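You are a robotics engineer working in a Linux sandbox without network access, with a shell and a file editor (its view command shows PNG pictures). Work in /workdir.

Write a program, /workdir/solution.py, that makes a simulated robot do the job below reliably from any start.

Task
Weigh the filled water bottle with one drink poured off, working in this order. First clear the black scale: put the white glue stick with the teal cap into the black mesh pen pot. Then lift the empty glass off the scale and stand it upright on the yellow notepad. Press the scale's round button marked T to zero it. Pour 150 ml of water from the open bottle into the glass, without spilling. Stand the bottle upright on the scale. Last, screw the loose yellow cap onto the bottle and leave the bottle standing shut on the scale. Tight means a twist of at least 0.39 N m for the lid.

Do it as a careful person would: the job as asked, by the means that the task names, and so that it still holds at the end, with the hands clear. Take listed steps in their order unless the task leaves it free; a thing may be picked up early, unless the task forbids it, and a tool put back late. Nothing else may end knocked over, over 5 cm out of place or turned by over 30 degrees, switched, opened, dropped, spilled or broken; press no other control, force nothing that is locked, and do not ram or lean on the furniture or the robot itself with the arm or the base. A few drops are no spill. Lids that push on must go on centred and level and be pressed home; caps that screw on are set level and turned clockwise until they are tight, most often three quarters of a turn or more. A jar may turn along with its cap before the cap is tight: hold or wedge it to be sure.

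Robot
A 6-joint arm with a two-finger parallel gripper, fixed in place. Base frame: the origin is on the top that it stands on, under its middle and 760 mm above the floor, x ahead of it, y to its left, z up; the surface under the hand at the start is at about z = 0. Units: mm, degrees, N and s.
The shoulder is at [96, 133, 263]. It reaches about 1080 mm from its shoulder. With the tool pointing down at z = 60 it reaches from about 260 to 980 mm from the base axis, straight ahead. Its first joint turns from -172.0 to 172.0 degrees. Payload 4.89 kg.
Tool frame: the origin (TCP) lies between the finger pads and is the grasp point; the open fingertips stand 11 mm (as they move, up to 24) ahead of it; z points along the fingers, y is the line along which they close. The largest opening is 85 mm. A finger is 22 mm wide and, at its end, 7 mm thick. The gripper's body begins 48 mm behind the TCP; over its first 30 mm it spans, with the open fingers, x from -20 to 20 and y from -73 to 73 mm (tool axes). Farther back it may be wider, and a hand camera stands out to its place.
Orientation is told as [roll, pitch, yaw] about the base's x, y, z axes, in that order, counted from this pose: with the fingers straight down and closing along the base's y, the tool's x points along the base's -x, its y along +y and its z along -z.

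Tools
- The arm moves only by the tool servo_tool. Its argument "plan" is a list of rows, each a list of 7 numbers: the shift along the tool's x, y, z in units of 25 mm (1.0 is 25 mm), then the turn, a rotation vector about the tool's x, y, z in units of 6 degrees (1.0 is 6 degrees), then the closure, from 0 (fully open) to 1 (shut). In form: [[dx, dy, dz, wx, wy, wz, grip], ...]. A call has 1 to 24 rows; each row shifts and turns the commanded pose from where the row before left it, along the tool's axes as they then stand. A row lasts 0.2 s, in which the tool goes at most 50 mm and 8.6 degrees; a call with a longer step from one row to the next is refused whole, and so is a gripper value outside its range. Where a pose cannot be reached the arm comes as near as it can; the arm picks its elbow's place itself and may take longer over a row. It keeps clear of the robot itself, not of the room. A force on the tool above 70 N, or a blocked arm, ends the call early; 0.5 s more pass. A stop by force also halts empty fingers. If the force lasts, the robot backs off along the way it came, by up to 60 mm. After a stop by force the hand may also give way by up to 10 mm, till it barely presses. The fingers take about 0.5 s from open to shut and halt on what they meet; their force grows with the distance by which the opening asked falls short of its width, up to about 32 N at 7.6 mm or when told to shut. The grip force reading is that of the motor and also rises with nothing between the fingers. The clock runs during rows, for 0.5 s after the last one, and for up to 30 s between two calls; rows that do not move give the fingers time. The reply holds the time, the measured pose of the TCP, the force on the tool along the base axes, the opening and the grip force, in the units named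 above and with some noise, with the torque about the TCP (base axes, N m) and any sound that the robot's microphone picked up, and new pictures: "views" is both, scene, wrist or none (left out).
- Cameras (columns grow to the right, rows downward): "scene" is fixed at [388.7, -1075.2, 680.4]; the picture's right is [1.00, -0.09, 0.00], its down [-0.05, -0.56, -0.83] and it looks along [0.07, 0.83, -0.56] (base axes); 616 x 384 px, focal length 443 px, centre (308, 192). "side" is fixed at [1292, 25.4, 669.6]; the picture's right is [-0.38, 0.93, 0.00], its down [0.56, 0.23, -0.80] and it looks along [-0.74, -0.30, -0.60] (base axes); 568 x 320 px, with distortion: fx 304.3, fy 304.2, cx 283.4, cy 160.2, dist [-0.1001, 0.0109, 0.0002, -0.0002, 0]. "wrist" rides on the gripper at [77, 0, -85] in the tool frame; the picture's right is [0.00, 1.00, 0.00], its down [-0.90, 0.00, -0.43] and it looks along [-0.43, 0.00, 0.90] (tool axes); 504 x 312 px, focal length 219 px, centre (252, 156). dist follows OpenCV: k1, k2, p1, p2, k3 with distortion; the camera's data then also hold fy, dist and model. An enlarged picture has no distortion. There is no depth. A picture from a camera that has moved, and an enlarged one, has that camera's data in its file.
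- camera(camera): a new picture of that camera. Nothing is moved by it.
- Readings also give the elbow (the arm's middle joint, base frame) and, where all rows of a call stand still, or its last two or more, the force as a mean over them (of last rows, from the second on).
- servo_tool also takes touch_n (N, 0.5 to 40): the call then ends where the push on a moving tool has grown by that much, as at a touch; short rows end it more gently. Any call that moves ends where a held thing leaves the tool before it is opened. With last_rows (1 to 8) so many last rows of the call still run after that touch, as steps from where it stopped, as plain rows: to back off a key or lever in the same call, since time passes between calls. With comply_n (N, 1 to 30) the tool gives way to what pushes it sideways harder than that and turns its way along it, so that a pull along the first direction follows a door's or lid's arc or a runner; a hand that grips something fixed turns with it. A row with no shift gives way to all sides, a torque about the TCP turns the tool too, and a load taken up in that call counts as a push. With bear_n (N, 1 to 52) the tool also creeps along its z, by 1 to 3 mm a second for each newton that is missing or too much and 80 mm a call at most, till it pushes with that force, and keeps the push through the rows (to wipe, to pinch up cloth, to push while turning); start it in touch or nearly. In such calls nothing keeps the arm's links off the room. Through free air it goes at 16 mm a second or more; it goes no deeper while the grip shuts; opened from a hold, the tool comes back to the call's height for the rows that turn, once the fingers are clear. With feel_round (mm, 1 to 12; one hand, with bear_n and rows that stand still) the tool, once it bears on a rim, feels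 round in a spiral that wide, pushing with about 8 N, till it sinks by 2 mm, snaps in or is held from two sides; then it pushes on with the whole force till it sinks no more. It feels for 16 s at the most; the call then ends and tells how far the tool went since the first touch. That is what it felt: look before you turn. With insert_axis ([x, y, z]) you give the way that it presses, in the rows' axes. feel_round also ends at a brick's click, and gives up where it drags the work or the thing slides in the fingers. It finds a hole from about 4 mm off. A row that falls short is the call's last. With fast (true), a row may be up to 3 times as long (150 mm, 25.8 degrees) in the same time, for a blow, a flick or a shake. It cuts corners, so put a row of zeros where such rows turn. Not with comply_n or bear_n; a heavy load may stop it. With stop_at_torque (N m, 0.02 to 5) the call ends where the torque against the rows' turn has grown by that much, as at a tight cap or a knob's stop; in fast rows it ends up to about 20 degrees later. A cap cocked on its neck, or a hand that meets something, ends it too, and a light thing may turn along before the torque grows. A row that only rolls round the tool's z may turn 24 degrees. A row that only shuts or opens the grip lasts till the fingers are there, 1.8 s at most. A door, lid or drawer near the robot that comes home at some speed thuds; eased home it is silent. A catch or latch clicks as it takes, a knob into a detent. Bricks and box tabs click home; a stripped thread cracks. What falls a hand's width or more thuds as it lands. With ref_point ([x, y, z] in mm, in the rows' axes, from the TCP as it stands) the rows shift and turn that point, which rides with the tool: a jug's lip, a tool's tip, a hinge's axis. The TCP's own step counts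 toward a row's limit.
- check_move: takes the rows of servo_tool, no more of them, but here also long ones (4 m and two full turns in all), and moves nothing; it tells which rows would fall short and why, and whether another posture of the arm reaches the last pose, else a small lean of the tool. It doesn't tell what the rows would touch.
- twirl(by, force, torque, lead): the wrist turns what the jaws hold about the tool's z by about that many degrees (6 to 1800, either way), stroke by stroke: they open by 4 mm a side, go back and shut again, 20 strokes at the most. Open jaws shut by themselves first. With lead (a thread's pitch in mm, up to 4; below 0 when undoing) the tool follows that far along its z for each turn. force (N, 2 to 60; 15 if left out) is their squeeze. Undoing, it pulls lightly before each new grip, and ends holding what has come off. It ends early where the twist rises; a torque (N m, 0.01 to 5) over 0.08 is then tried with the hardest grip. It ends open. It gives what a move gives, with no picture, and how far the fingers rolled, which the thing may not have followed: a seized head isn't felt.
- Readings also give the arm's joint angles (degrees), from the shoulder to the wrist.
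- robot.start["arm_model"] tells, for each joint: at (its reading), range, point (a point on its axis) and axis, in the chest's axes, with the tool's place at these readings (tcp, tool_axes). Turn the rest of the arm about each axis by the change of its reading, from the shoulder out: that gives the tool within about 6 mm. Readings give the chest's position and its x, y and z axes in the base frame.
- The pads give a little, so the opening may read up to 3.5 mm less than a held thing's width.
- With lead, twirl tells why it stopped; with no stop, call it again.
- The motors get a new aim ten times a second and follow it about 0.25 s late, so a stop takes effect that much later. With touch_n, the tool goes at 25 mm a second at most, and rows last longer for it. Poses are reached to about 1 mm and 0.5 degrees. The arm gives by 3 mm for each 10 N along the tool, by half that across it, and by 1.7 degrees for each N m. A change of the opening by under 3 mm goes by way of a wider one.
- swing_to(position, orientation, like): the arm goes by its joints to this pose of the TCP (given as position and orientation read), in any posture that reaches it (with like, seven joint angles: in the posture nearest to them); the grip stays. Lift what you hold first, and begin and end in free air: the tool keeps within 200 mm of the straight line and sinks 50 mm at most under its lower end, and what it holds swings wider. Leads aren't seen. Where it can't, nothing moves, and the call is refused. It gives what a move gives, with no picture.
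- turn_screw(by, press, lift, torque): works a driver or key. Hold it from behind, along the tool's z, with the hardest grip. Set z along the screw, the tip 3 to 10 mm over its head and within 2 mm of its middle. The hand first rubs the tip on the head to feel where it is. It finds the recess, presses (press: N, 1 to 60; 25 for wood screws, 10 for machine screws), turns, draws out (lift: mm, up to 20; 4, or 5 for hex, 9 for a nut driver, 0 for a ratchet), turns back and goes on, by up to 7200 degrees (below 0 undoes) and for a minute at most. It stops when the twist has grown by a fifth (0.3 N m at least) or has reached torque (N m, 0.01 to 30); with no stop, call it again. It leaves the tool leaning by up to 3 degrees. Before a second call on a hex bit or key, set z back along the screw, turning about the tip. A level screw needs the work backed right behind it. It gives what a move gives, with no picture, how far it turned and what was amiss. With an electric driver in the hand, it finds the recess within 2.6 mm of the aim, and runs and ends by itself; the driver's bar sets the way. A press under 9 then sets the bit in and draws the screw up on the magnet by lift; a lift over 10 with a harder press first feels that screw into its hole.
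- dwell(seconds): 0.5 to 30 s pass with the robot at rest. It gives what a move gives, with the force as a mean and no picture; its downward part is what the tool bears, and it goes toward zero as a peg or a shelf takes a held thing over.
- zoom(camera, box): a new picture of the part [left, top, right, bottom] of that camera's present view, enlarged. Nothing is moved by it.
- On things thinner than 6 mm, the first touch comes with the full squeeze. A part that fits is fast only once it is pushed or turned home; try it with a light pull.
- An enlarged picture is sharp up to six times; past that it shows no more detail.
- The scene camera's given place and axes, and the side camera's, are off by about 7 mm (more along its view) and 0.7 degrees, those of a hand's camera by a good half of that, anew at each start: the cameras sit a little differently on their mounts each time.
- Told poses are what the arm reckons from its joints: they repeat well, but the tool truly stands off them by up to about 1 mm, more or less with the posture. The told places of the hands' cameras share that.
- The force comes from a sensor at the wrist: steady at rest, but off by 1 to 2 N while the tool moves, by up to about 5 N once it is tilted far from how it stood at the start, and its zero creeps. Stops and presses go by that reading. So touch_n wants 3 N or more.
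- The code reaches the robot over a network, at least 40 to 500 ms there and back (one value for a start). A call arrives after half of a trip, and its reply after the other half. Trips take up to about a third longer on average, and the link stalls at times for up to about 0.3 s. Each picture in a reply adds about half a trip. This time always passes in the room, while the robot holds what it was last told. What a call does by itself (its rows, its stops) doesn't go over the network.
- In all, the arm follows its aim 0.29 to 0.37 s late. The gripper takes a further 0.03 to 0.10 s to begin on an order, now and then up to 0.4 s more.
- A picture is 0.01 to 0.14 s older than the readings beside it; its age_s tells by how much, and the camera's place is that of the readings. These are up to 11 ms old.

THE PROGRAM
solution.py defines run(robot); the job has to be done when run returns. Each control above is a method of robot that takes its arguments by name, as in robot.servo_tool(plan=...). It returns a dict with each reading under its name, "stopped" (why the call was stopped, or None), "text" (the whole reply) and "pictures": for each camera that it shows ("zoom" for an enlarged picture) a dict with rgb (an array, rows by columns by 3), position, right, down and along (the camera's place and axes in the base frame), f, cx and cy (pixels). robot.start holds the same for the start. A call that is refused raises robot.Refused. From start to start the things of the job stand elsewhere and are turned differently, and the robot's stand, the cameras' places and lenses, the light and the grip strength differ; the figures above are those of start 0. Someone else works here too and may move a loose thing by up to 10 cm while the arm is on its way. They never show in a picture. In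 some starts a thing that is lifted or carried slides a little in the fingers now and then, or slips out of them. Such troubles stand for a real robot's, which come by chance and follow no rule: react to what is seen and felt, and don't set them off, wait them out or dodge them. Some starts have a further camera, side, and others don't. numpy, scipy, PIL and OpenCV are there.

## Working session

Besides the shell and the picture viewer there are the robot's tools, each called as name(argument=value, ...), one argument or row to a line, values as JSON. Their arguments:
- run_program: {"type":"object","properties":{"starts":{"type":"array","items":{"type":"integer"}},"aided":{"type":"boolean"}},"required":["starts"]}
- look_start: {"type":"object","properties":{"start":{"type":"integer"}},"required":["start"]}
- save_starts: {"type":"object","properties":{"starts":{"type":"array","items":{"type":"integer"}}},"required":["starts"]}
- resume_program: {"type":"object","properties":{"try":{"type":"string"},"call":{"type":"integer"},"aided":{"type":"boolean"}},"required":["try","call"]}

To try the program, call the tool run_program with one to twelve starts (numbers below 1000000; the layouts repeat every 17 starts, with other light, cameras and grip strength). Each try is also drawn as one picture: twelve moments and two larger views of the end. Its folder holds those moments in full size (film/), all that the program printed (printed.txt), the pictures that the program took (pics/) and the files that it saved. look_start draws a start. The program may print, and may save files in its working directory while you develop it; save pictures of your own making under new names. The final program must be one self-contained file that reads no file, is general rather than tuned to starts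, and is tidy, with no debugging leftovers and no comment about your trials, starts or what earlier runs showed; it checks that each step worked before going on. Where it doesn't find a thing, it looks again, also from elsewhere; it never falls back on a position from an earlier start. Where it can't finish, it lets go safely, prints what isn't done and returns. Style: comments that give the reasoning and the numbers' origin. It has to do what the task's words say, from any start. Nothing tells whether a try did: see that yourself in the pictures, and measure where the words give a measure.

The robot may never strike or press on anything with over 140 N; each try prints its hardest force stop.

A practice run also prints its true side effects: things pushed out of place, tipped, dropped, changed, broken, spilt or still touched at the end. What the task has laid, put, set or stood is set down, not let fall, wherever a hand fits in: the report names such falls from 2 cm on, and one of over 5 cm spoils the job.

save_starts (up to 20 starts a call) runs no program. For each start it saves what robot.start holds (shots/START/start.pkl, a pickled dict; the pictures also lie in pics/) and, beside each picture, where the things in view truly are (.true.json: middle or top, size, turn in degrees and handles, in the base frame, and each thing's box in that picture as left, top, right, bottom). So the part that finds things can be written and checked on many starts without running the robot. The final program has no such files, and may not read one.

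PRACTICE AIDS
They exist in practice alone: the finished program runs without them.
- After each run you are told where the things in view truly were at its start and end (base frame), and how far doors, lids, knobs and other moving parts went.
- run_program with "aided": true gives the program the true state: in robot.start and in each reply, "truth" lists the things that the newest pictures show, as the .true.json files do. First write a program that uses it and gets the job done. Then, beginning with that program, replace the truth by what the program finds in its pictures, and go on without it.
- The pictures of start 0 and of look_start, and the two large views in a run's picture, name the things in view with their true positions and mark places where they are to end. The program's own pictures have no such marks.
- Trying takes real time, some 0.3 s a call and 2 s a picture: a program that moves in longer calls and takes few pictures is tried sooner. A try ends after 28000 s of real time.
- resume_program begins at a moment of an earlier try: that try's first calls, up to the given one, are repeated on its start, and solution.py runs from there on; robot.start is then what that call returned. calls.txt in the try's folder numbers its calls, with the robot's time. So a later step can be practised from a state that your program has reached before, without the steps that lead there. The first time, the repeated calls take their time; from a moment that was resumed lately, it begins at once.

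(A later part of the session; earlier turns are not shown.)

```bash
cd /workdir; ls; ls dev dev/src; wc -l dev/src/*; cat dev/build.sh; cat dev/src/0* 2>/dev/null; cat dev/src/10_geometry.py dev/src/15_things.py
```

```text
dev
mont.py
pics
plot.py
runs
shots
show_truth.py
solution.py
start0
v
dev:
base0.py
build.sh
data.py
devlog.py
e1.py
e2.py
e3.py
e4.py
e5.py
e6.py
e7.py
e8.py
eye_truth.py
favg.pkl
offl.py
pourlib.py
refcal.pkl
refcal.py
s1.py
s10.py
s11.py
s12.py
s13.py
s14.py
s15.py
s16.py
s17.py
s18.py
s2.py
s3.py
s4.py
s5.py
s6.py
s7.py
s8.py
s9.py
slides.py
src
src_old1
src_old2
summ.py
t1.py
t2.py
t3.py
t4.py
t5.py
t6.py
tri.py
vz.py

dev/src:
10_geometry.py
15_things.py
20_kin.py
25_room.py
27_paths.py
28_ways.py
30_arm.py
40_views.py
42_shapes.py
44_stereo.py
46_eye.py
50_job.py
   84 dev/src/10_geometry.py
   23 dev/src/15_things.py
   99 dev/src/20_kin.py
   75 dev/src/25_room.py
  139 dev/src/27_paths.py
  174 dev/src/28_ways.py
   96 dev/src/30_arm.py
   95 dev/src/40_views.py
  208 dev/src/42_shapes.py
   64 dev/src/44_stereo.py
  178 dev/src/46_eye.py
  227 dev/src/50_job.py
 1462 total
#!/bin/bash
# usage: build.sh aided|dev
cd /workdir/dev
if [ "$1" = aided ]; then cat src/[123]*.py devlog.py eye_truth.py src/5*.py > ../solution.py
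else cat src/[123]*.py devlog.py src/[45]*.py > ../solution.py; fi
python3 -m py_compile ../solution.py && wc -l ../solution.py; rm -rf ../__pycache__
import itertools
import math
from collections import namedtuple

import cv2
import numpy as np
from scipy import ndimage, optimize
from scipy.spatial import cKDTree
from scipy.spatial.transform import Rotation

UP = np.array([0.0, 0.0, 1.0])
CUBE = np.array(list(itertools.product((-1.0, 1.0), repeat=3)))
FINGERS_DOWN = np.diag([-1.0, 1.0, -1.0])  # tool axes at roll = pitch = yaw = 0


class Trouble(Exception):
    """A step could not be done; the text says why."""


# --------------------------------------------------------------------------
# Geometry. A pose is (position, axes); a path is (positions, axes) as arrays.
# --------------------------------------------------------------------------

def turn(axis, degrees):
    axis = np.asarray(axis, float)
    return Rotation.from_rotvec(axis / np.linalg.norm(axis) * math.radians(degrees)).as_matrix()


def heading(degrees):
    return np.array([math.cos(math.radians(degrees)), math.sin(math.radians(degrees)), 0.0])


def bearing(vector):
    return math.degrees(math.atan2(vector[1], vector[0]))


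def wrap(degrees):
    return (degrees + 180.0) % 360.0 - 180.0


def at_height(point, z):
    return np.array([point[0], point[1], z], float)


def apart(a, b):
    """Horizontal distance."""
    return math.hypot(a[0] - b[0], a[1] - b[1])


def tool_axes(azimuth, lean, camera_on_top=False):
    """Fingers leaning `lean` degrees from straight down towards `azimuth`, closing level."""
    axes = turn(UP, azimuth) @ turn([0, 1, 0], -lean) @ FINGERS_DOWN
    return axes @ turn(UP, 180) if camera_on_top else axes


def straight(start, end, step=12.0):
    """Path along a straight line, turning the short way, sampled every `step` mm or 3 degrees."""
    spin = Rotation.from_matrix(start[1].T @ end[1]).as_rotvec()
    count = max(np.linalg.norm(end[0] - start[0]) / step, np.degrees(np.linalg.norm(spin)) / 3)
    share = np.linspace(0, 1, int(count) + 2)[:, None]
    return (start[0] + share * (end[0] - start[0]),
            start[1] @ Rotation.from_rotvec(share * spin).as_matrix())


def chain(*paths):
    return np.concatenate([p[0] for p in paths]), np.concatenate([p[1] for p in paths])


def through(*poses):
    return chain(*[straight(a, b) for a, b in zip(poses, poses[1:])])


def backwards(path):
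    return path[0][::-1], path[1][::-1]


def pose_of(path, index):
    return path[0][index], path[1][index]


def shifted(pose, by):
    return pose[0] + by, pose[1]


# --------------------------------------------------------------------------
# The things of the job: their make, in mm. Where they are comes from pictures alone.
# Each is given by its foot, the middle of its underside.
# --------------------------------------------------------------------------

STICK_RADIUS, STICK_HEIGHT, STICK_CAP = 12.4, 97.0, 40.0
POT_RADIUS, POT_HEIGHT, POT_FLOOR = 40.0, 98.0, 4.0
GLASS_RADIUS, GLASS_HEIGHT = 39.0, 92.0
PAD_SIZE, PAD_HEIGHT = (105.0, 127.0), 8.0  # its yellow sheet, without the binding
SCALE_SIZE, SCALE_HEIGHT = (167.0, 216.0), 18.0  # its top, inside the rounded edge
# Places on the scale, from its middle: to the right and away from someone who reads it.
PAN, BUTTON, DISPLAY = (0.0, 18.0), (55.0, -86.0), (0.0, -86.0)
DISPLAY_SIZE, BUTTON_HEIGHT = (61.0, 25.0), 21.0
CAP_RADIUS, CAP_HEIGHT = 16.0, 13.0
BOTTLE_HEIGHT, LIP_RADIUS = 213.0, 13.0
COLLAR_RADIUS, COLLAR_HEIGHT = 15.5, 199.6  # the yellow ring under the thread
BOTTLE_OUTLINE = np.array([(0, 32), (140, 32), (190, 16.5), (202, 16.5), (203, 14), (213, 14)])

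# Upright cylinders (radius, height) that enclose each thing, for the collision tests.
BULK = {"stick": [(13, STICK_HEIGHT)], "pot": [(41, POT_HEIGHT + 4)], "cap": [(17, CAP_HEIGHT)],
        "glass": [(41, GLASS_HEIGHT)], "bottle": [(33, 165), (22, 190), (18, BOTTLE_HEIGHT + 4)]}
```

```bash
cd /workdir; cat dev/src/20_kin.py dev/src/25_room.py dev/src/27_paths.py
```

```text
# --------------------------------------------------------------------------
# The arm's kinematics and shape. Lengths are those of robot.start["arm_model"].
# Joints: base, shoulder, elbow, wrist 1, wrist 2, wrist 3, in degrees as read.
# --------------------------------------------------------------------------

SHOULDER = np.array([60.0, 0.0, 263.0])  # where the first two axes cross
UPPER_ARM, FOREARM, WRIST_SIDE, WRIST_LINK, HAND = 425.0, 392.0, 134.0, 100.0, 242.0
# The model's ranges, a few degrees short of each end, and short of the stretched elbow.
JOINT_LOW = np.array([-165.0, -90.0, 10.0, -60.0, -165.0, -171.0])
JOINT_HIGH = np.array([165.0, 107.0, 158.0, 268.0, 165.0, 171.0])
WRIST_LOCK = 0.25  # sine of wrist 2 below which wrists 1 and 3 line up and would spin


def arm_frames(joints):
    """Points and directions of the links for an array of joint sets."""
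    q1, q2, q3, q4, q5, q6 = np.radians(np.atleast_2d(joints)).T[:, :, None]
    out = np.hstack([np.cos(q1), np.sin(q1), 0 * q1])
    left = np.cross(UP, out)

    def in_plane(angle):
        return out * np.sin(angle) + UP * np.cos(angle)

    elbow = SHOULDER + UPPER_ARM * in_plane(q2)
    wrist1 = elbow + FOREARM * in_plane(q2 + q3)
    link = in_plane(q2 + q3 - q4 + np.pi / 2)
    z = in_plane(q2 + q3 - q4 + np.pi) * np.sin(q5) + left * np.cos(q5)
    x = -link * np.cos(q6) - np.cross(z, link) * np.sin(q6)
    tcp = wrist1 + WRIST_SIDE * left + WRIST_LINK * link + HAND * z
    return dict(left=left, elbow=elbow, wrist1=wrist1, link=link, tcp=tcp,
                axes=np.stack([x, np.cross(z, x), z], axis=2))


def solve_joints(path, flipped):
    """Joint sets (elbow up) along a path, or None if the arm cannot follow it smoothly.

    With the wrist as at the start the arm reaches farthest with the fingers down. Flipped,
    wrist 1 is above the hand, so the hand can lie level close to the desk.
    """
    tcp, axes = np.reshape(path[0], (-1, 3)), np.reshape(path[1], (-1, 3, 3))
    x, z = axes[:, :, 0], axes[:, :, 2]
    centre = tcp - HAND * z - SHOULDER
    radius = np.hypot(centre[:, 0], centre[:, 1])
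    if radius.min() < WRIST_SIDE + 40:
        return None
    q1 = np.arctan2(centre[:, 1], centre[:, 0]) - np.arcsin(WRIST_SIDE / radius)
    out = np.stack([np.cos(q1), np.sin(q1), 0 * q1], axis=1)
    sign = -1.0 if flipped else 1.0
    q5 = sign * np.arccos(np.clip(np.sum(z * np.cross(UP, out), axis=1), -1, 1))
    pitch = np.arctan2(-sign * z[:, 2], sign * np.sum(z * out, axis=1))
    link = out * np.sin(pitch)[:, None] + UP * np.cos(pitch)[:, None]
    wrist1 = centre - WRIST_LINK * link
    ahead, high = np.sum(wrist1 * out, axis=1), wrist1[:, 2]
    bend = (ahead ** 2 + high ** 2 - UPPER_ARM ** 2 - FOREARM ** 2) / (2 * UPPER_ARM * FOREARM)
    if np.abs(bend).max() > 1 or np.abs(np.sin(q5)).min() < WRIST_LOCK:
        return None
    q3 = np.arccos(bend)
    q2 = np.arctan2(ahead, high) - np.arctan2(FOREARM * np.sin(q3), UPPER_ARM + FOREARM * bend)
    q6 = np.arctan2(-np.sum(x * np.cross(z, link), axis=1), -np.sum(x * link, axis=1))
    joints = np.degrees(np.stack([q1, q2, q3, q2 + q3 + np.pi / 2 - pitch, q5, q6], axis=1))
    joints[:, 3] = (joints[:, 3] + 76) % 360 - 76  # the gap in its range lies at -76
    jumps = len(joints) > 1 and np.abs(np.diff(joints, axis=0)).max() > 25
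    return None if jumps or (joints < JOINT_LOW).any() or (joints > JOINT_HIGH).any() else joints


def fingertip(opening):
    """How far the tips stand ahead of the TCP: they swing on 57 mm links, from 11 to 24 mm."""
    return math.sqrt(57.0 ** 2 - (opening / 2 - 6) ** 2) - 33.3


WRIST_BALLS, BODY_BALLS = 7, 11  # how many of the balls below stand for the wrist, the hand's body


def hand_balls(opening):
    """Balls (x, y, z, radius; tool axes) round the gripper, its camera and the last link."""
    tip, half = fingertip(opening), opening / 2
    balls = [(83, 0, -95, 21), (55, 0, -108, 13), (-42, 0, -100, 20), (-42, 0, -122, 20),
             (0, 0, -70, 25)] + [(0, 0, z, 43) for z in range(-108, -270, -32)]
    for side in (-1, 1):
        balls += [(5, side * (half + 3), tip - 6, 7), (-5, side * (half + 3), tip - 6, 7),
                  (0, side * (half + 5), tip - 20, 12), (0, side * (half + 8), tip - 38, 15),
                  (0, side * (half / 2 + 31), tip - 60, 20), (0, side * 50, -72, 24)]
    return np.array(balls, float)


def arm_balls(joints, carried):
    """Centres (set, ball, 3) and radii of the arm's links and of balls that ride on the tool."""
    f = arm_frames(joints)
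    side = f["wrist1"] + WRIST_SIDE * f["left"]
    links = [(SHOULDER + (f["elbow"] - SHOULDER) * s + 138 * f["left"], 64) for s in (.5, .75)]
    links += [(f["elbow"] + s * f["left"], 72) for s in (0, 70, 140)]
    links += [(f["elbow"] + (f["wrist1"] - f["elbow"]) * s, 54) for s in np.arange(1, 8) / 8]
    links += [(f["elbow"] + (f["wrist1"] - f["elbow"]) * 1.04, 58)]
    links += [(f["wrist1"] + s * f["left"], 52) for s in (-20, 30, 80)]
    links += [(side + s * f["link"], 50) for s in (-20, 20, 60)]
    riding = f["tcp"][:, None] + np.einsum("nij,mj->nmi", f["axes"], carried[:, :3])
    return (np.concatenate([np.stack([c for c, _ in links], axis=1), riding], axis=1),
            np.concatenate([[r for _, r in links], carried[:, 3]]))


class Room:
    """Where things stand, and how closely a planned path passes them."""

    # The robot's own column and the mast on its stand, as (x, y, radius, top), and the stand.
    FIXED = [(60, 0, 85, 330), (-81, -160, 45, 1500)]
    STAND_MIDDLE, STAND_HALF = np.array([15.0, -22.0, 50.0]), np.array([150.0, 170.0, 50.0])
    WINDOW = 250.0  # y of the window's grille, which the elbow nears when the arm folds back

    def __init__(self):
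        self.feet = {}       # thing -> its foot
        self.turns = {}      # scale or pad -> the bearing of its shorter side, left to right
        self.clutter = None  # search tree of points on everything else that stands up

    def on_scale(self, place, height):
        yaw = self.turns["scale"]
        return (at_height(self.feet["scale"], height)
                + place[0] * heading(yaw) + place[1] * heading(yaw + 90))

    def within(self, name, size, places):
        """Whether (x, y) places lie on the scale or the pad, given its size."""
        yaw = self.turns[name]
        local = (places - self.feet[name][:2]) @ turn(UP, yaw)[:2, :2]
        return (np.abs(local) <= np.divide(size, 2)).all(axis=-1)

    def ground(self, name, places):
        """The height at which a thing would stand at (x, y) places; NaN where another stands."""
        heights = np.zeros(len(places))
        if name in BULK:
            for base, size, height in (("scale", SCALE_SIZE, SCALE_HEIGHT),
                                       ("pad", PAD_SIZE, PAD_HEIGHT)):
                if base in self.feet:
                    heights[self.within(base, size, places)] = height
        if name == "glass" and "pot" in self.feet:  # their rims look alike
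            heights[np.linalg.norm(places - self.feet["pot"][:2], axis=1) < POT_RADIUS] = np.nan
        return heights

    def gaps(self, centres, radii, ignore):
        """Distance of each ball from the nearest obstacle above the desk."""
        box = np.abs(centres - self.STAND_MIDDLE) - self.STAND_HALF
        gap = np.linalg.norm(np.maximum(box, 0), axis=-1) + np.minimum(box.max(axis=-1), 0)
        gap = np.minimum(gap, self.WINDOW - centres[..., 1])
        standing = [(foot[0], foot[1], radius, foot[2] + height)
                    for name, foot in self.feet.items() if name not in ignore
                    for radius, height in BULK.get(name, ())]
        for x, y, radius, top in standing + self.FIXED:
            side = np.hypot(centres[..., 0] - x, centres[..., 1] - y) - radius
            over = centres[..., 2] - top
            gap = np.minimum(gap, np.hypot(np.maximum(side, 0), np.maximum(over, 0))
                             + np.minimum(np.maximum(side, over), 0))
        if self.clutter is not None:
            gap = np.minimum(gap, self.clutter.query(centres, distance_upper_bound=115)[0])
        return gap - radii

    def clearance(self, path, flipped, opening, load=(), ignore=()):
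        """Least gap at each pose of a path in mm; minus infinity if the arm cannot follow it.

        `load` holds balls round a carried thing. Only the links and the gripper's body are
        tested against the desk itself, since fingers and load are meant to go down to it.
        """
        joints = solve_joints(path, flipped)
        if joints is None:
            return np.array([-math.inf])
        carried = np.vstack([hand_balls(opening), np.reshape(load, (-1, 4))])
        centres, radii = arm_balls(joints, carried)
        links = len(radii) - len(carried)
        body = slice(0, links + BODY_BALLS)
        arm = slice(0, links - WRIST_BALLS)
        front = np.r_[links:links + BODY_BALLS - 4, links + BODY_BALLS:len(radii)]
        itself = (np.linalg.norm(centres[:, arm, None] - centres[:, None, front], axis=-1)
                  - radii[arm, None] - radii[front])
        return np.min([self.gaps(centres[:, 2:], radii[2:], ignore).min(axis=1),
                       (centres[:, body, 2] - radii[body]).min(axis=1),
                       itself.min(axis=(1, 2)) + 10], axis=0)


# --------------------------------------------------------------------------
# Planning
# --------------------------------------------------------------------------

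AMPLE = 35.0  # a gap in mm beyond which more room is worth nothing
TIGHT = 3.0   # the least gap that is driven at all; the balls are already generous

# How a thing is held: the tool's lean and roll, the wrist's posture, the distance from the
# thing's top down to the grasp, and a price in mm of clearance for awkward holds.
Hold = namedtuple("Hold", "lean camera_on_top flipped depth price")
# One stop of the hand: it looks from the first pose of the path `inward`, works at its last
# pose and leaves by `outward`. `key` tells the same visit again once the target is seen better.
Visit = namedtuple("Visit", "inward outward key")
# A kind of stop at the thing `target`. ways(room, hold, axes) lists its visits for a tool
# orientation; `opening` is the widest that the fingers are there.
Stage = namedtuple("Stage", "target ways opening")
# A thing to be carried: its holds, load(hold) giving balls round it, the width at which the
# fingers meet it, and its stages, of which the first takes it up.
Errand = namedtuple("Errand", "name holds load width stages")


def joint_path(start, end):
    frames = arm_frames(np.linspace(start, end, int(np.abs(end - start).max() / 2) + 2))
    return frames["tcp"], frames["axes"]


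def level_path(start, end, long_way):
    """Path that turns the tool about the vertical only, the wrist circling the robot's column."""
    ends = np.array([p - HAND * axes[:, 2] - SHOULDER for p, axes in (start, end)])
    swing = wrap(bearing(ends[1]) - bearing(ends[0]))
    spin = wrap(bearing((end[1] @ start[1].T)[:, 0]) - swing)
    spin += swing - (math.copysign(360, spin) if long_way else 0)
    share = np.linspace(0, 1, int(max(np.linalg.norm(ends[1] - ends[0]) / 12, abs(spin) / 2)) + 2)
    radius = np.interp(share, [0, 1], np.hypot(ends[:, 0], ends[:, 1]))
    angle = np.radians(bearing(ends[0]) + swing * share)
    centre = np.stack([radius * np.cos(angle), radius * np.sin(angle),
                       np.interp(share, [0, 1], ends[:, 2])], axis=1)
    axes = Rotation.from_rotvec(np.outer(share * spin, UP), degrees=True).as_matrix() @ start[1]
    return centre + SHOULDER + HAND * axes[:, :, 2], axes


def best_route(room, start, end, flipped, opening, load=(), ignore=()):
    """The best of a few up, across and down routes: (clearance, path).

    A load goes as low as it can and the tool keeps its lean, so that the load stays upright.
    An empty hand prefers to pass above the height of the bottle.
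    """
    best, best_merit = (-math.inf, None), -math.inf
    for height in (0, 150, 200, 260, 320, 380, 440, 520) if len(load) else (290, 380, 460, 540, 0):
        a, b = [(at_height(p, max(p[2], height)), axes) for p, axes in (start, end)]
        if len(load):
            crossings = [level_path(a, b, long_way) for long_way in (False, True)]
        else:
            joints = [solve_joints(pose, flipped) for pose in (a, b)]
            if joints[0] is None or joints[1] is None:
                continue
            crossings = [joint_path(joints[0][0], joints[1][0])]
        for crossing in crossings:
            path = chain(straight(start, a), crossing, straight(b, end))
            gaps = np.minimum(room.clearance(path, flipped, opening, load, ignore), AMPLE)
            # All routes share their ends, which may be the tightest places; so the mean counts too.
            merit = gaps.min() + gaps.mean()
            if merit > best_merit + 3:  # a later route has to be worth it
                best, best_merit = (gaps.min(), path), merit
        if best[0] >= AMPLE:
            break
    return best


def visit_clearance(room, errand, stage, hold, visit):
    """The stage's own target and the carried thing are no obstacles: the visit is made for them."""
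    ignore = (errand.name, stage.target)
    load = () if stage.target == errand.name else errand.load(hold)
    gap = room.clearance(visit.inward, hold.flipped, stage.opening, load, ignore).min()
    if gap < TIGHT:
        return gap
    return min(gap, room.clearance(visit.outward, hold.flipped, stage.opening, (), ignore).min())


def ranked_visits(room, errand, stage, hold):
    """The best ways to make one stop, from all round: [(score, visit)], best first."""
    found = []
    for azimuth in range(-180, 180, 10):
        for visit in stage.ways(room, hold, azimuth):
            joints = solve_joints(pose_of(visit.inward, -1), hold.flipped)
            gap = -math.inf if joints is None else visit_clearance(room, errand, stage, hold, visit)
            if gap > TIGHT:
                # Among clear ways prefer a square wrist, far from its lock and its ends.
                strain = 3 * abs(math.cos(math.radians(joints[0, 4]))) + abs(joints[0, 5]) / 90
                found.append((min(gap, AMPLE) - strain, visit))
    return sorted(found, key=lambda entry: -entry[0])[:6]


def plan_errand(room, errand, holds, stages, start=None):
    """Choose a hold and a visit for each stage so that the worst gap is as wide as it can be.

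    `start` is the pose from which the thing is already being carried. Returns (hold, visits).
    """
    best_score, best = -math.inf, None
    for hold in sorted(holds, key=lambda h: h.price):
        if best_score >= AMPLE - 4 - hold.price:
            break
        options, legs = [], {}
        for stage in stages:
            options.append(ranked_visits(room, errand, stage, hold) if all(options) else [])
        combinations = sorted(itertools.product(*options), key=lambda c: (
            -min(score for score, _ in c), -sum(score for score, _ in c)))
        for combination in combinations[:40]:
            score = min(score for score, _ in combination) - hold.price
            visits = [visit for _, visit in combination]
            for index, visit in enumerate(visits):
                leave = pose_of(visits[index - 1].outward, -1) if index else start
                if leave is not None and score > best_score:
                    leg = (index, visits[index - 1].key if index else None, visit.key)
                    if leg not in legs:
                        legs[leg] = best_route(room, leave, pose_of(visit.inward, 0), hold.flipped,
                                               errand.width, errand.load(hold), (errand.name,))[0]
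                    score = min(score, legs[leg] - hold.price if legs[leg] > TIGHT else -math.inf)
            if score > best_score + 1:
                best_score, best = score, (hold, visits)
    NOTE('plan', errand.name, round(best_score, 1), best and tuple(best[0]), best and [v.key for v in best[1]])
    if best is None:
        raise Trouble(f"there is no clear way to the {stages[-1].target}")
    return best


def upright_load(hold, balls):
    """Balls round an upright thing, given as (depth below its top, radius), in tool axes."""
    down = hold_axes(hold, 0).T @ -UP
    return np.array([[*(down * (depth - hold.depth)), radius] for depth, radius in balls])


def hold_axes(hold, azimuth):
    return tool_axes(azimuth, hold.lean, hold.camera_on_top)


def backed_off(pose, by):
    """The pose drawn back along the fingers, which keeps what was between them in view."""
    return shifted(pose, -by * pose[1][:, 2])
```

```bash
cd /workdir; cat dev/src/28_ways.py dev/src/30_arm.py
```

```text
# ---- the glue stick ----

STICK_PAST = 11.5  # the stick is held this far ahead of the TCP, 12 mm behind the fingertips
# A far pot is reached only with a leaning hand. The more it leans, the nearer to its top the
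# stick must be held, or the fingers would meet the pot's rim before the stick is down.
STICK_HOLDS = [Hold(lean, on_top, False, depth, lean / 6 + (2 if on_top == (lean < 40) else 0))
               for lean, depth in ((0, 10), (15, 10), (30, 10), (45, 4), (55, 2), (63, 2))
               for on_top in (False, True)]


def stick_load(hold):
    return upright_load(hold, [(depth, 15) for depth in (12, 36, 60, 84)]) + [0, 0, STICK_PAST, 0]


def stick_pose(foot, hold, azimuth):
    axes = hold_axes(hold, azimuth)
    return foot + (STICK_HEIGHT - hold.depth) * UP - STICK_PAST * axes[:, 2], axes


def take_stick(room, hold, azimuth):
    grasp = stick_pose(room.feet["stick"], hold, azimuth)
    look = backed_off(grasp, 80 / math.cos(math.radians(hold.lean)) ** 0.5)
    yield Visit(straight(look, grasp), straight(grasp, shifted(grasp, 35 * UP)), azimuth)


def put_stick(room, hold, azimuth):
    # With a far pot, 8 mm off its middle towards the robot gains reach and still fits.
    nearer = 8 * heading(azimuth) if hold.lean > 40 else 0
    down = stick_pose(room.feet["pot"] + POT_FLOOR * UP - nearer, hold, azimuth)
    over = shifted(down, (POT_HEIGHT + 35) * UP)
    # From straight above, a leaning hand would have the pot outside its camera's view.
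    look = shifted(over, -130 * math.tan(math.radians(min(hold.lean, 55))) * heading(azimuth))
    yield Visit(through(look, over, down), straight(down, shifted(down, 70 * UP)), azimuth)


STICK = Errand("stick", STICK_HOLDS, stick_load, 2 * STICK_RADIUS,
               [Stage("stick", take_stick, 52.0), Stage("pot", put_stick, 36.0)])

# ---- the glass ----

GLASS_HOLDS = [Hold(lean, False, False, 14.0, lean / 6) for lean in (0, 15, 28, 40)]


def glass_load(hold):
    return upright_load(hold, [(20, 44), (60, 44)])


def take_glass(room, hold, azimuth):
    grasp = (room.feet["glass"] + (GLASS_HEIGHT - hold.depth) * UP, hold_axes(hold, azimuth))
    yield Visit(straight(backed_off(grasp, 85), grasp),
                straight(grasp, shifted(grasp, 30 * UP)), azimuth)


def put_glass(room, hold, azimuth):
    down = (room.feet["pad"] + (PAD_HEIGHT + GLASS_HEIGHT - hold.depth) * UP,
            hold_axes(hold, azimuth))
    over = shifted(down, 45 * UP)
    look = shifted(over, 30 * UP - 100 * math.tan(math.radians(hold.lean)) * heading(azimuth))
    yield Visit(through(look, over, down), straight(down, backed_off(down, 85)), azimuth)


GLASS = Errand("glass", GLASS_HOLDS, glass_load, 2 * GLASS_RADIUS,
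               [Stage("glass", take_glass, 85.0), Stage("pad", put_glass, 85.0)])

# ---- the scale's button ----


def press_button(room, hold, azimuth):
    touch = (room.on_scale(BUTTON, BUTTON_HEIGHT + fingertip(0)), hold_axes(hold, azimuth))
    over = shifted(touch, 90 * UP)
    yield Visit(straight(over, touch), straight(touch, over), azimuth)


TARE = Errand("scale", [Hold(0, False, False, 0, 0)], lambda hold: (), 0.0,
              [Stage("scale", press_button, 0.0)])

# ---- the bottle ----

# Held from the side on its label, a little above its centre of mass. A hand that dips by 10 to
# 20 degrees keeps the wrist over the things on the desk; with more, the palm would touch.
BOTTLE_HOLDS = [Hold(lean, True, flipped, 110.0, price + (0 if flipped else 2))
                for lean, price in ((70, 0), (80, 3)) for flipped in (True, False)]
POUR_TILT = 85.3


def bottle_load(hold):
    return upright_load(hold, [(13, 18), (41, 25), (73, 34), (113, 34), (153, 34), (188, 36)])


def beside_bottle(foot, hold, azimuth):
    """Paths to the grasp of a standing bottle: the empty hand's, and down with the bottle."""
    grasp = (foot + (BOTTLE_HEIGHT - hold.depth) * UP, hold_axes(hold, azimuth))
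    before = shifted(backed_off(grasp, 85), 20 * UP)
    return (through(shifted(before, 110 * UP), before, grasp),
            straight(shifted(grasp, 45 * UP), grasp))


def take_bottle(room, hold, azimuth):
    empty, loaded = beside_bottle(room.feet["bottle"], hold, azimuth)
    yield Visit(empty, backwards(loaded), azimuth)


def put_bottle(room, hold, azimuth):
    empty, loaded = beside_bottle(room.on_scale(PAN, SCALE_HEIGHT), hold, azimuth)
    yield Visit(loaded, backwards(empty), azimuth)


def pour_path(glass, toward, axes, lip, tilts):
    """Poses that tip the bottle towards `toward`, its lip as low over the glass as is safe.

    `lip` is the way from the TCP to the middle of the mouth while the bottle is upright. The
    lip ends 12 mm short of the glass's middle, since the stream leaps forward. The bottle's
    outline stays 14 mm from the rim and 45 mm over the desk, and it starts beside the glass.
    """
    ahead, tilts = heading(toward), np.asarray(tilts, float)
    sin, cos = np.sin(np.radians(tilts))[:, None], np.cos(np.radians(tilts))[:, None]
    short = 12 + 70 * np.clip(1 - tilts[:, None] / 65, 0, 1) ** 1.5
    height = np.linspace(0, BOTTLE_HEIGHT, 72)
    along, out = height - BOTTLE_HEIGHT, np.interp(height, *BOTTLE_OUTLINE.T) - LIP_RADIUS
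    outside = np.maximum(short - along * sin - out * cos - GLASS_RADIUS, 0)
    floor = np.where(outside < 14, glass[2] + GLASS_HEIGHT
                     + np.sqrt(np.maximum(14 ** 2 - outside ** 2, 0)), 45.0)
    edge = at_height(glass, 0) - short * ahead + np.outer((floor - along * cos + out * sin).max(1), UP)
    tipped = Rotation.from_rotvec(np.outer(tilts, np.cross(UP, ahead)), degrees=True).as_matrix()
    return edge - tipped @ (lip + LIP_RADIUS * ahead), tipped @ axes


def tilt_range(start, end):
    return np.linspace(start, end, int(abs(end - start) / 2.5) + 2)


def pour_out(room, hold, azimuth):
    # Tipping to either side puts one finger under the bottle, so it cannot pivot in the grip.
    for side in (-90, 90):
        path = pour_path(room.feet["glass"], azimuth + side, hold_axes(hold, azimuth),
                         hold.depth * UP, tilt_range(0, POUR_TILT + 4))
        beside = pose_of(path, 0)
        look = shifted(beside, -60 * heading(azimuth))  # a finger hides the glass from `beside`
        yield Visit(chain(straight(look, beside), path), straight(beside, look), (azimuth, side))


BOTTLE = Errand("bottle", BOTTLE_HOLDS, bottle_load, 60.0, [
    Stage("bottle", take_bottle, 85.0), Stage("glass", pour_out, 60.0),
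    Stage("scale", put_bottle, 85.0)])

# ---- the cap ----

CAP_GRIP = 25.5  # the TCP's height over the cap's foot: the fingertips end 3 mm above that foot
CAP_SEAT = BOTTLE_HEIGHT - 6.3  # where the cap's foot rests on the thread before it is turned
CAP_ROOM = 320.0  # degrees of wrist 3 kept free; the thread takes about three quarters of a turn


def cap_load(hold):
    return np.array([[0, 0, CAP_GRIP - CAP_HEIGHT / 2, CAP_RADIUS + 1]])


def take_cap(room, hold, azimuth):
    grasp = (room.feet["cap"] + CAP_GRIP * UP, hold_axes(hold, azimuth))
    yield Visit(straight(shifted(grasp, 110 * UP), grasp),
                straight(grasp, shifted(grasp, 40 * UP)), azimuth)


def put_cap(room, hold, azimuth):
    seat = (room.feet["bottle"] + (CAP_SEAT + CAP_GRIP) * UP, hold_axes(hold, azimuth))
    joints = solve_joints(seat, False)
    if joints is not None and joints[0, 5] + CAP_ROOM < JOINT_HIGH[5]:
        over = shifted(seat, 60 * UP)
        yield Visit(straight(over, seat), straight(seat, over), azimuth)


CAP = Errand("cap", [Hold(0, False, False, 0, 0)], cap_load, 2 * CAP_RADIUS,
             [Stage("cap", take_cap, 52.0), Stage("bottle", put_cap, 52.0)])


# --------------------------------------------------------------------------
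# Moving the arm
# --------------------------------------------------------------------------

class Dropped(Trouble):
    """The thing in the fingers has left them."""


class Arm:
    """The robot's controls in terms of poses and paths in the base frame."""

    def __init__(self, robot):
        self.robot = robot
        self.reading = robot.start
        self.grip = max(0.0, 1 - self.width / 85.0)  # the closure last asked for
        self.holding = False

    @property
    def pose(self):
        spin = Rotation.from_euler("xyz", self.reading["orientation"], degrees=True)
        return np.array(self.reading["position"], float), spin.as_matrix() @ FINGERS_DOWN

    @property
    def joints(self):
        return np.delete(self.reading["joint angles"], 2)  # the third entry is a dummy

    @property
    def flipped(self):
        return self.joints[4] < 0

    @property
    def width(self):
        return self.reading["width"]

    def call(self, control, **arguments):
        self.reading = getattr(self.robot, control)(**arguments)
        LOG(control, {k: v for k, v in arguments.items() if k != 'plan'}, len(arguments.get('plan', [])), self.reading)
        stopped = self.reading["stopped"]
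        if self.holding and (self.width < 8 or "held thing left" in (stopped or "")):
            self.holding = False
            raise Dropped("what was held has left the fingers")
        return stopped

    def rows(self, poses):
        """servo_tool rows that lead from the present pose through the given ones."""
        plan, (position, axes) = [], self.pose
        for next_position, next_axes in zip(*poses):
            spin = Rotation.from_matrix(axes.T @ next_axes).as_rotvec(degrees=True)
            plan.append([*(axes.T @ (next_position - position) / 25), *(spin / 6), self.grip])
            position, axes = next_position, next_axes
        return np.array(plan).tolist()

    def follow(self, path, speed=200.0, spin=36.0, **options):
        """Run along a path at up to `speed` mm/s and `spin` degrees/s; returns why it stopped.

        Each call eases in and out, so that carried things do not swing or slosh.
        """
        positions, axes = path
        turns = Rotation.from_matrix(axes[:-1].transpose(0, 2, 1) @ axes[1:]).as_rotvec()
        cost = np.maximum(np.linalg.norm(np.diff(positions, axis=0), axis=1) / speed,
                          np.degrees(np.linalg.norm(turns, axis=1)) / spin) / 0.2 + 1e-6
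        rows_needed = np.concatenate([[0], np.cumsum(cost)])
        calls = math.ceil(rows_needed[-1] / 20)
        length = rows_needed[-1] / calls
        count = math.ceil(length) + 3
        pace = np.minimum(np.minimum(np.arange(count), np.arange(count)[::-1]) + 1, 4)
        for part in range(calls):
            marks = (part + np.cumsum(pace) / pace.sum()) * length
            where = np.interp(marks, rows_needed, np.arange(len(positions)))
            index = np.minimum(where.astype(int), len(turns) - 1)
            share = (where - index)[:, None]
            stopped = self.call("servo_tool", plan=self.rows((
                positions[index] + share * (positions[index + 1] - positions[index]),
                axes[index] @ Rotation.from_rotvec(share * turns[index]).as_matrix())), **options)
            if stopped:
                return stopped
        return None

    def move(self, pose, **options):
        return self.follow(straight(self.pose, pose), **options)

    def set_opening(self, opening):
        self.grip = float(np.clip(1 - opening / 85.5, 0, 1))
        self.call("servo_tool", plan=[[0, 0, 0, 0, 0, 0, self.grip]])
        return self.width

    def force(self, seconds=0.5):
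        self.call("dwell", seconds=seconds)
        return np.array(self.reading["mean force"])

    def swing(self, pose, joints):
        angles = Rotation.from_matrix(pose[1] @ FINGERS_DOWN).as_euler("xyz", degrees=True)
        return self.call("swing_to", position=pose[0].tolist(), orientation=angles.tolist(),
                         like=np.insert(joints, 2, 0.0).tolist())
```

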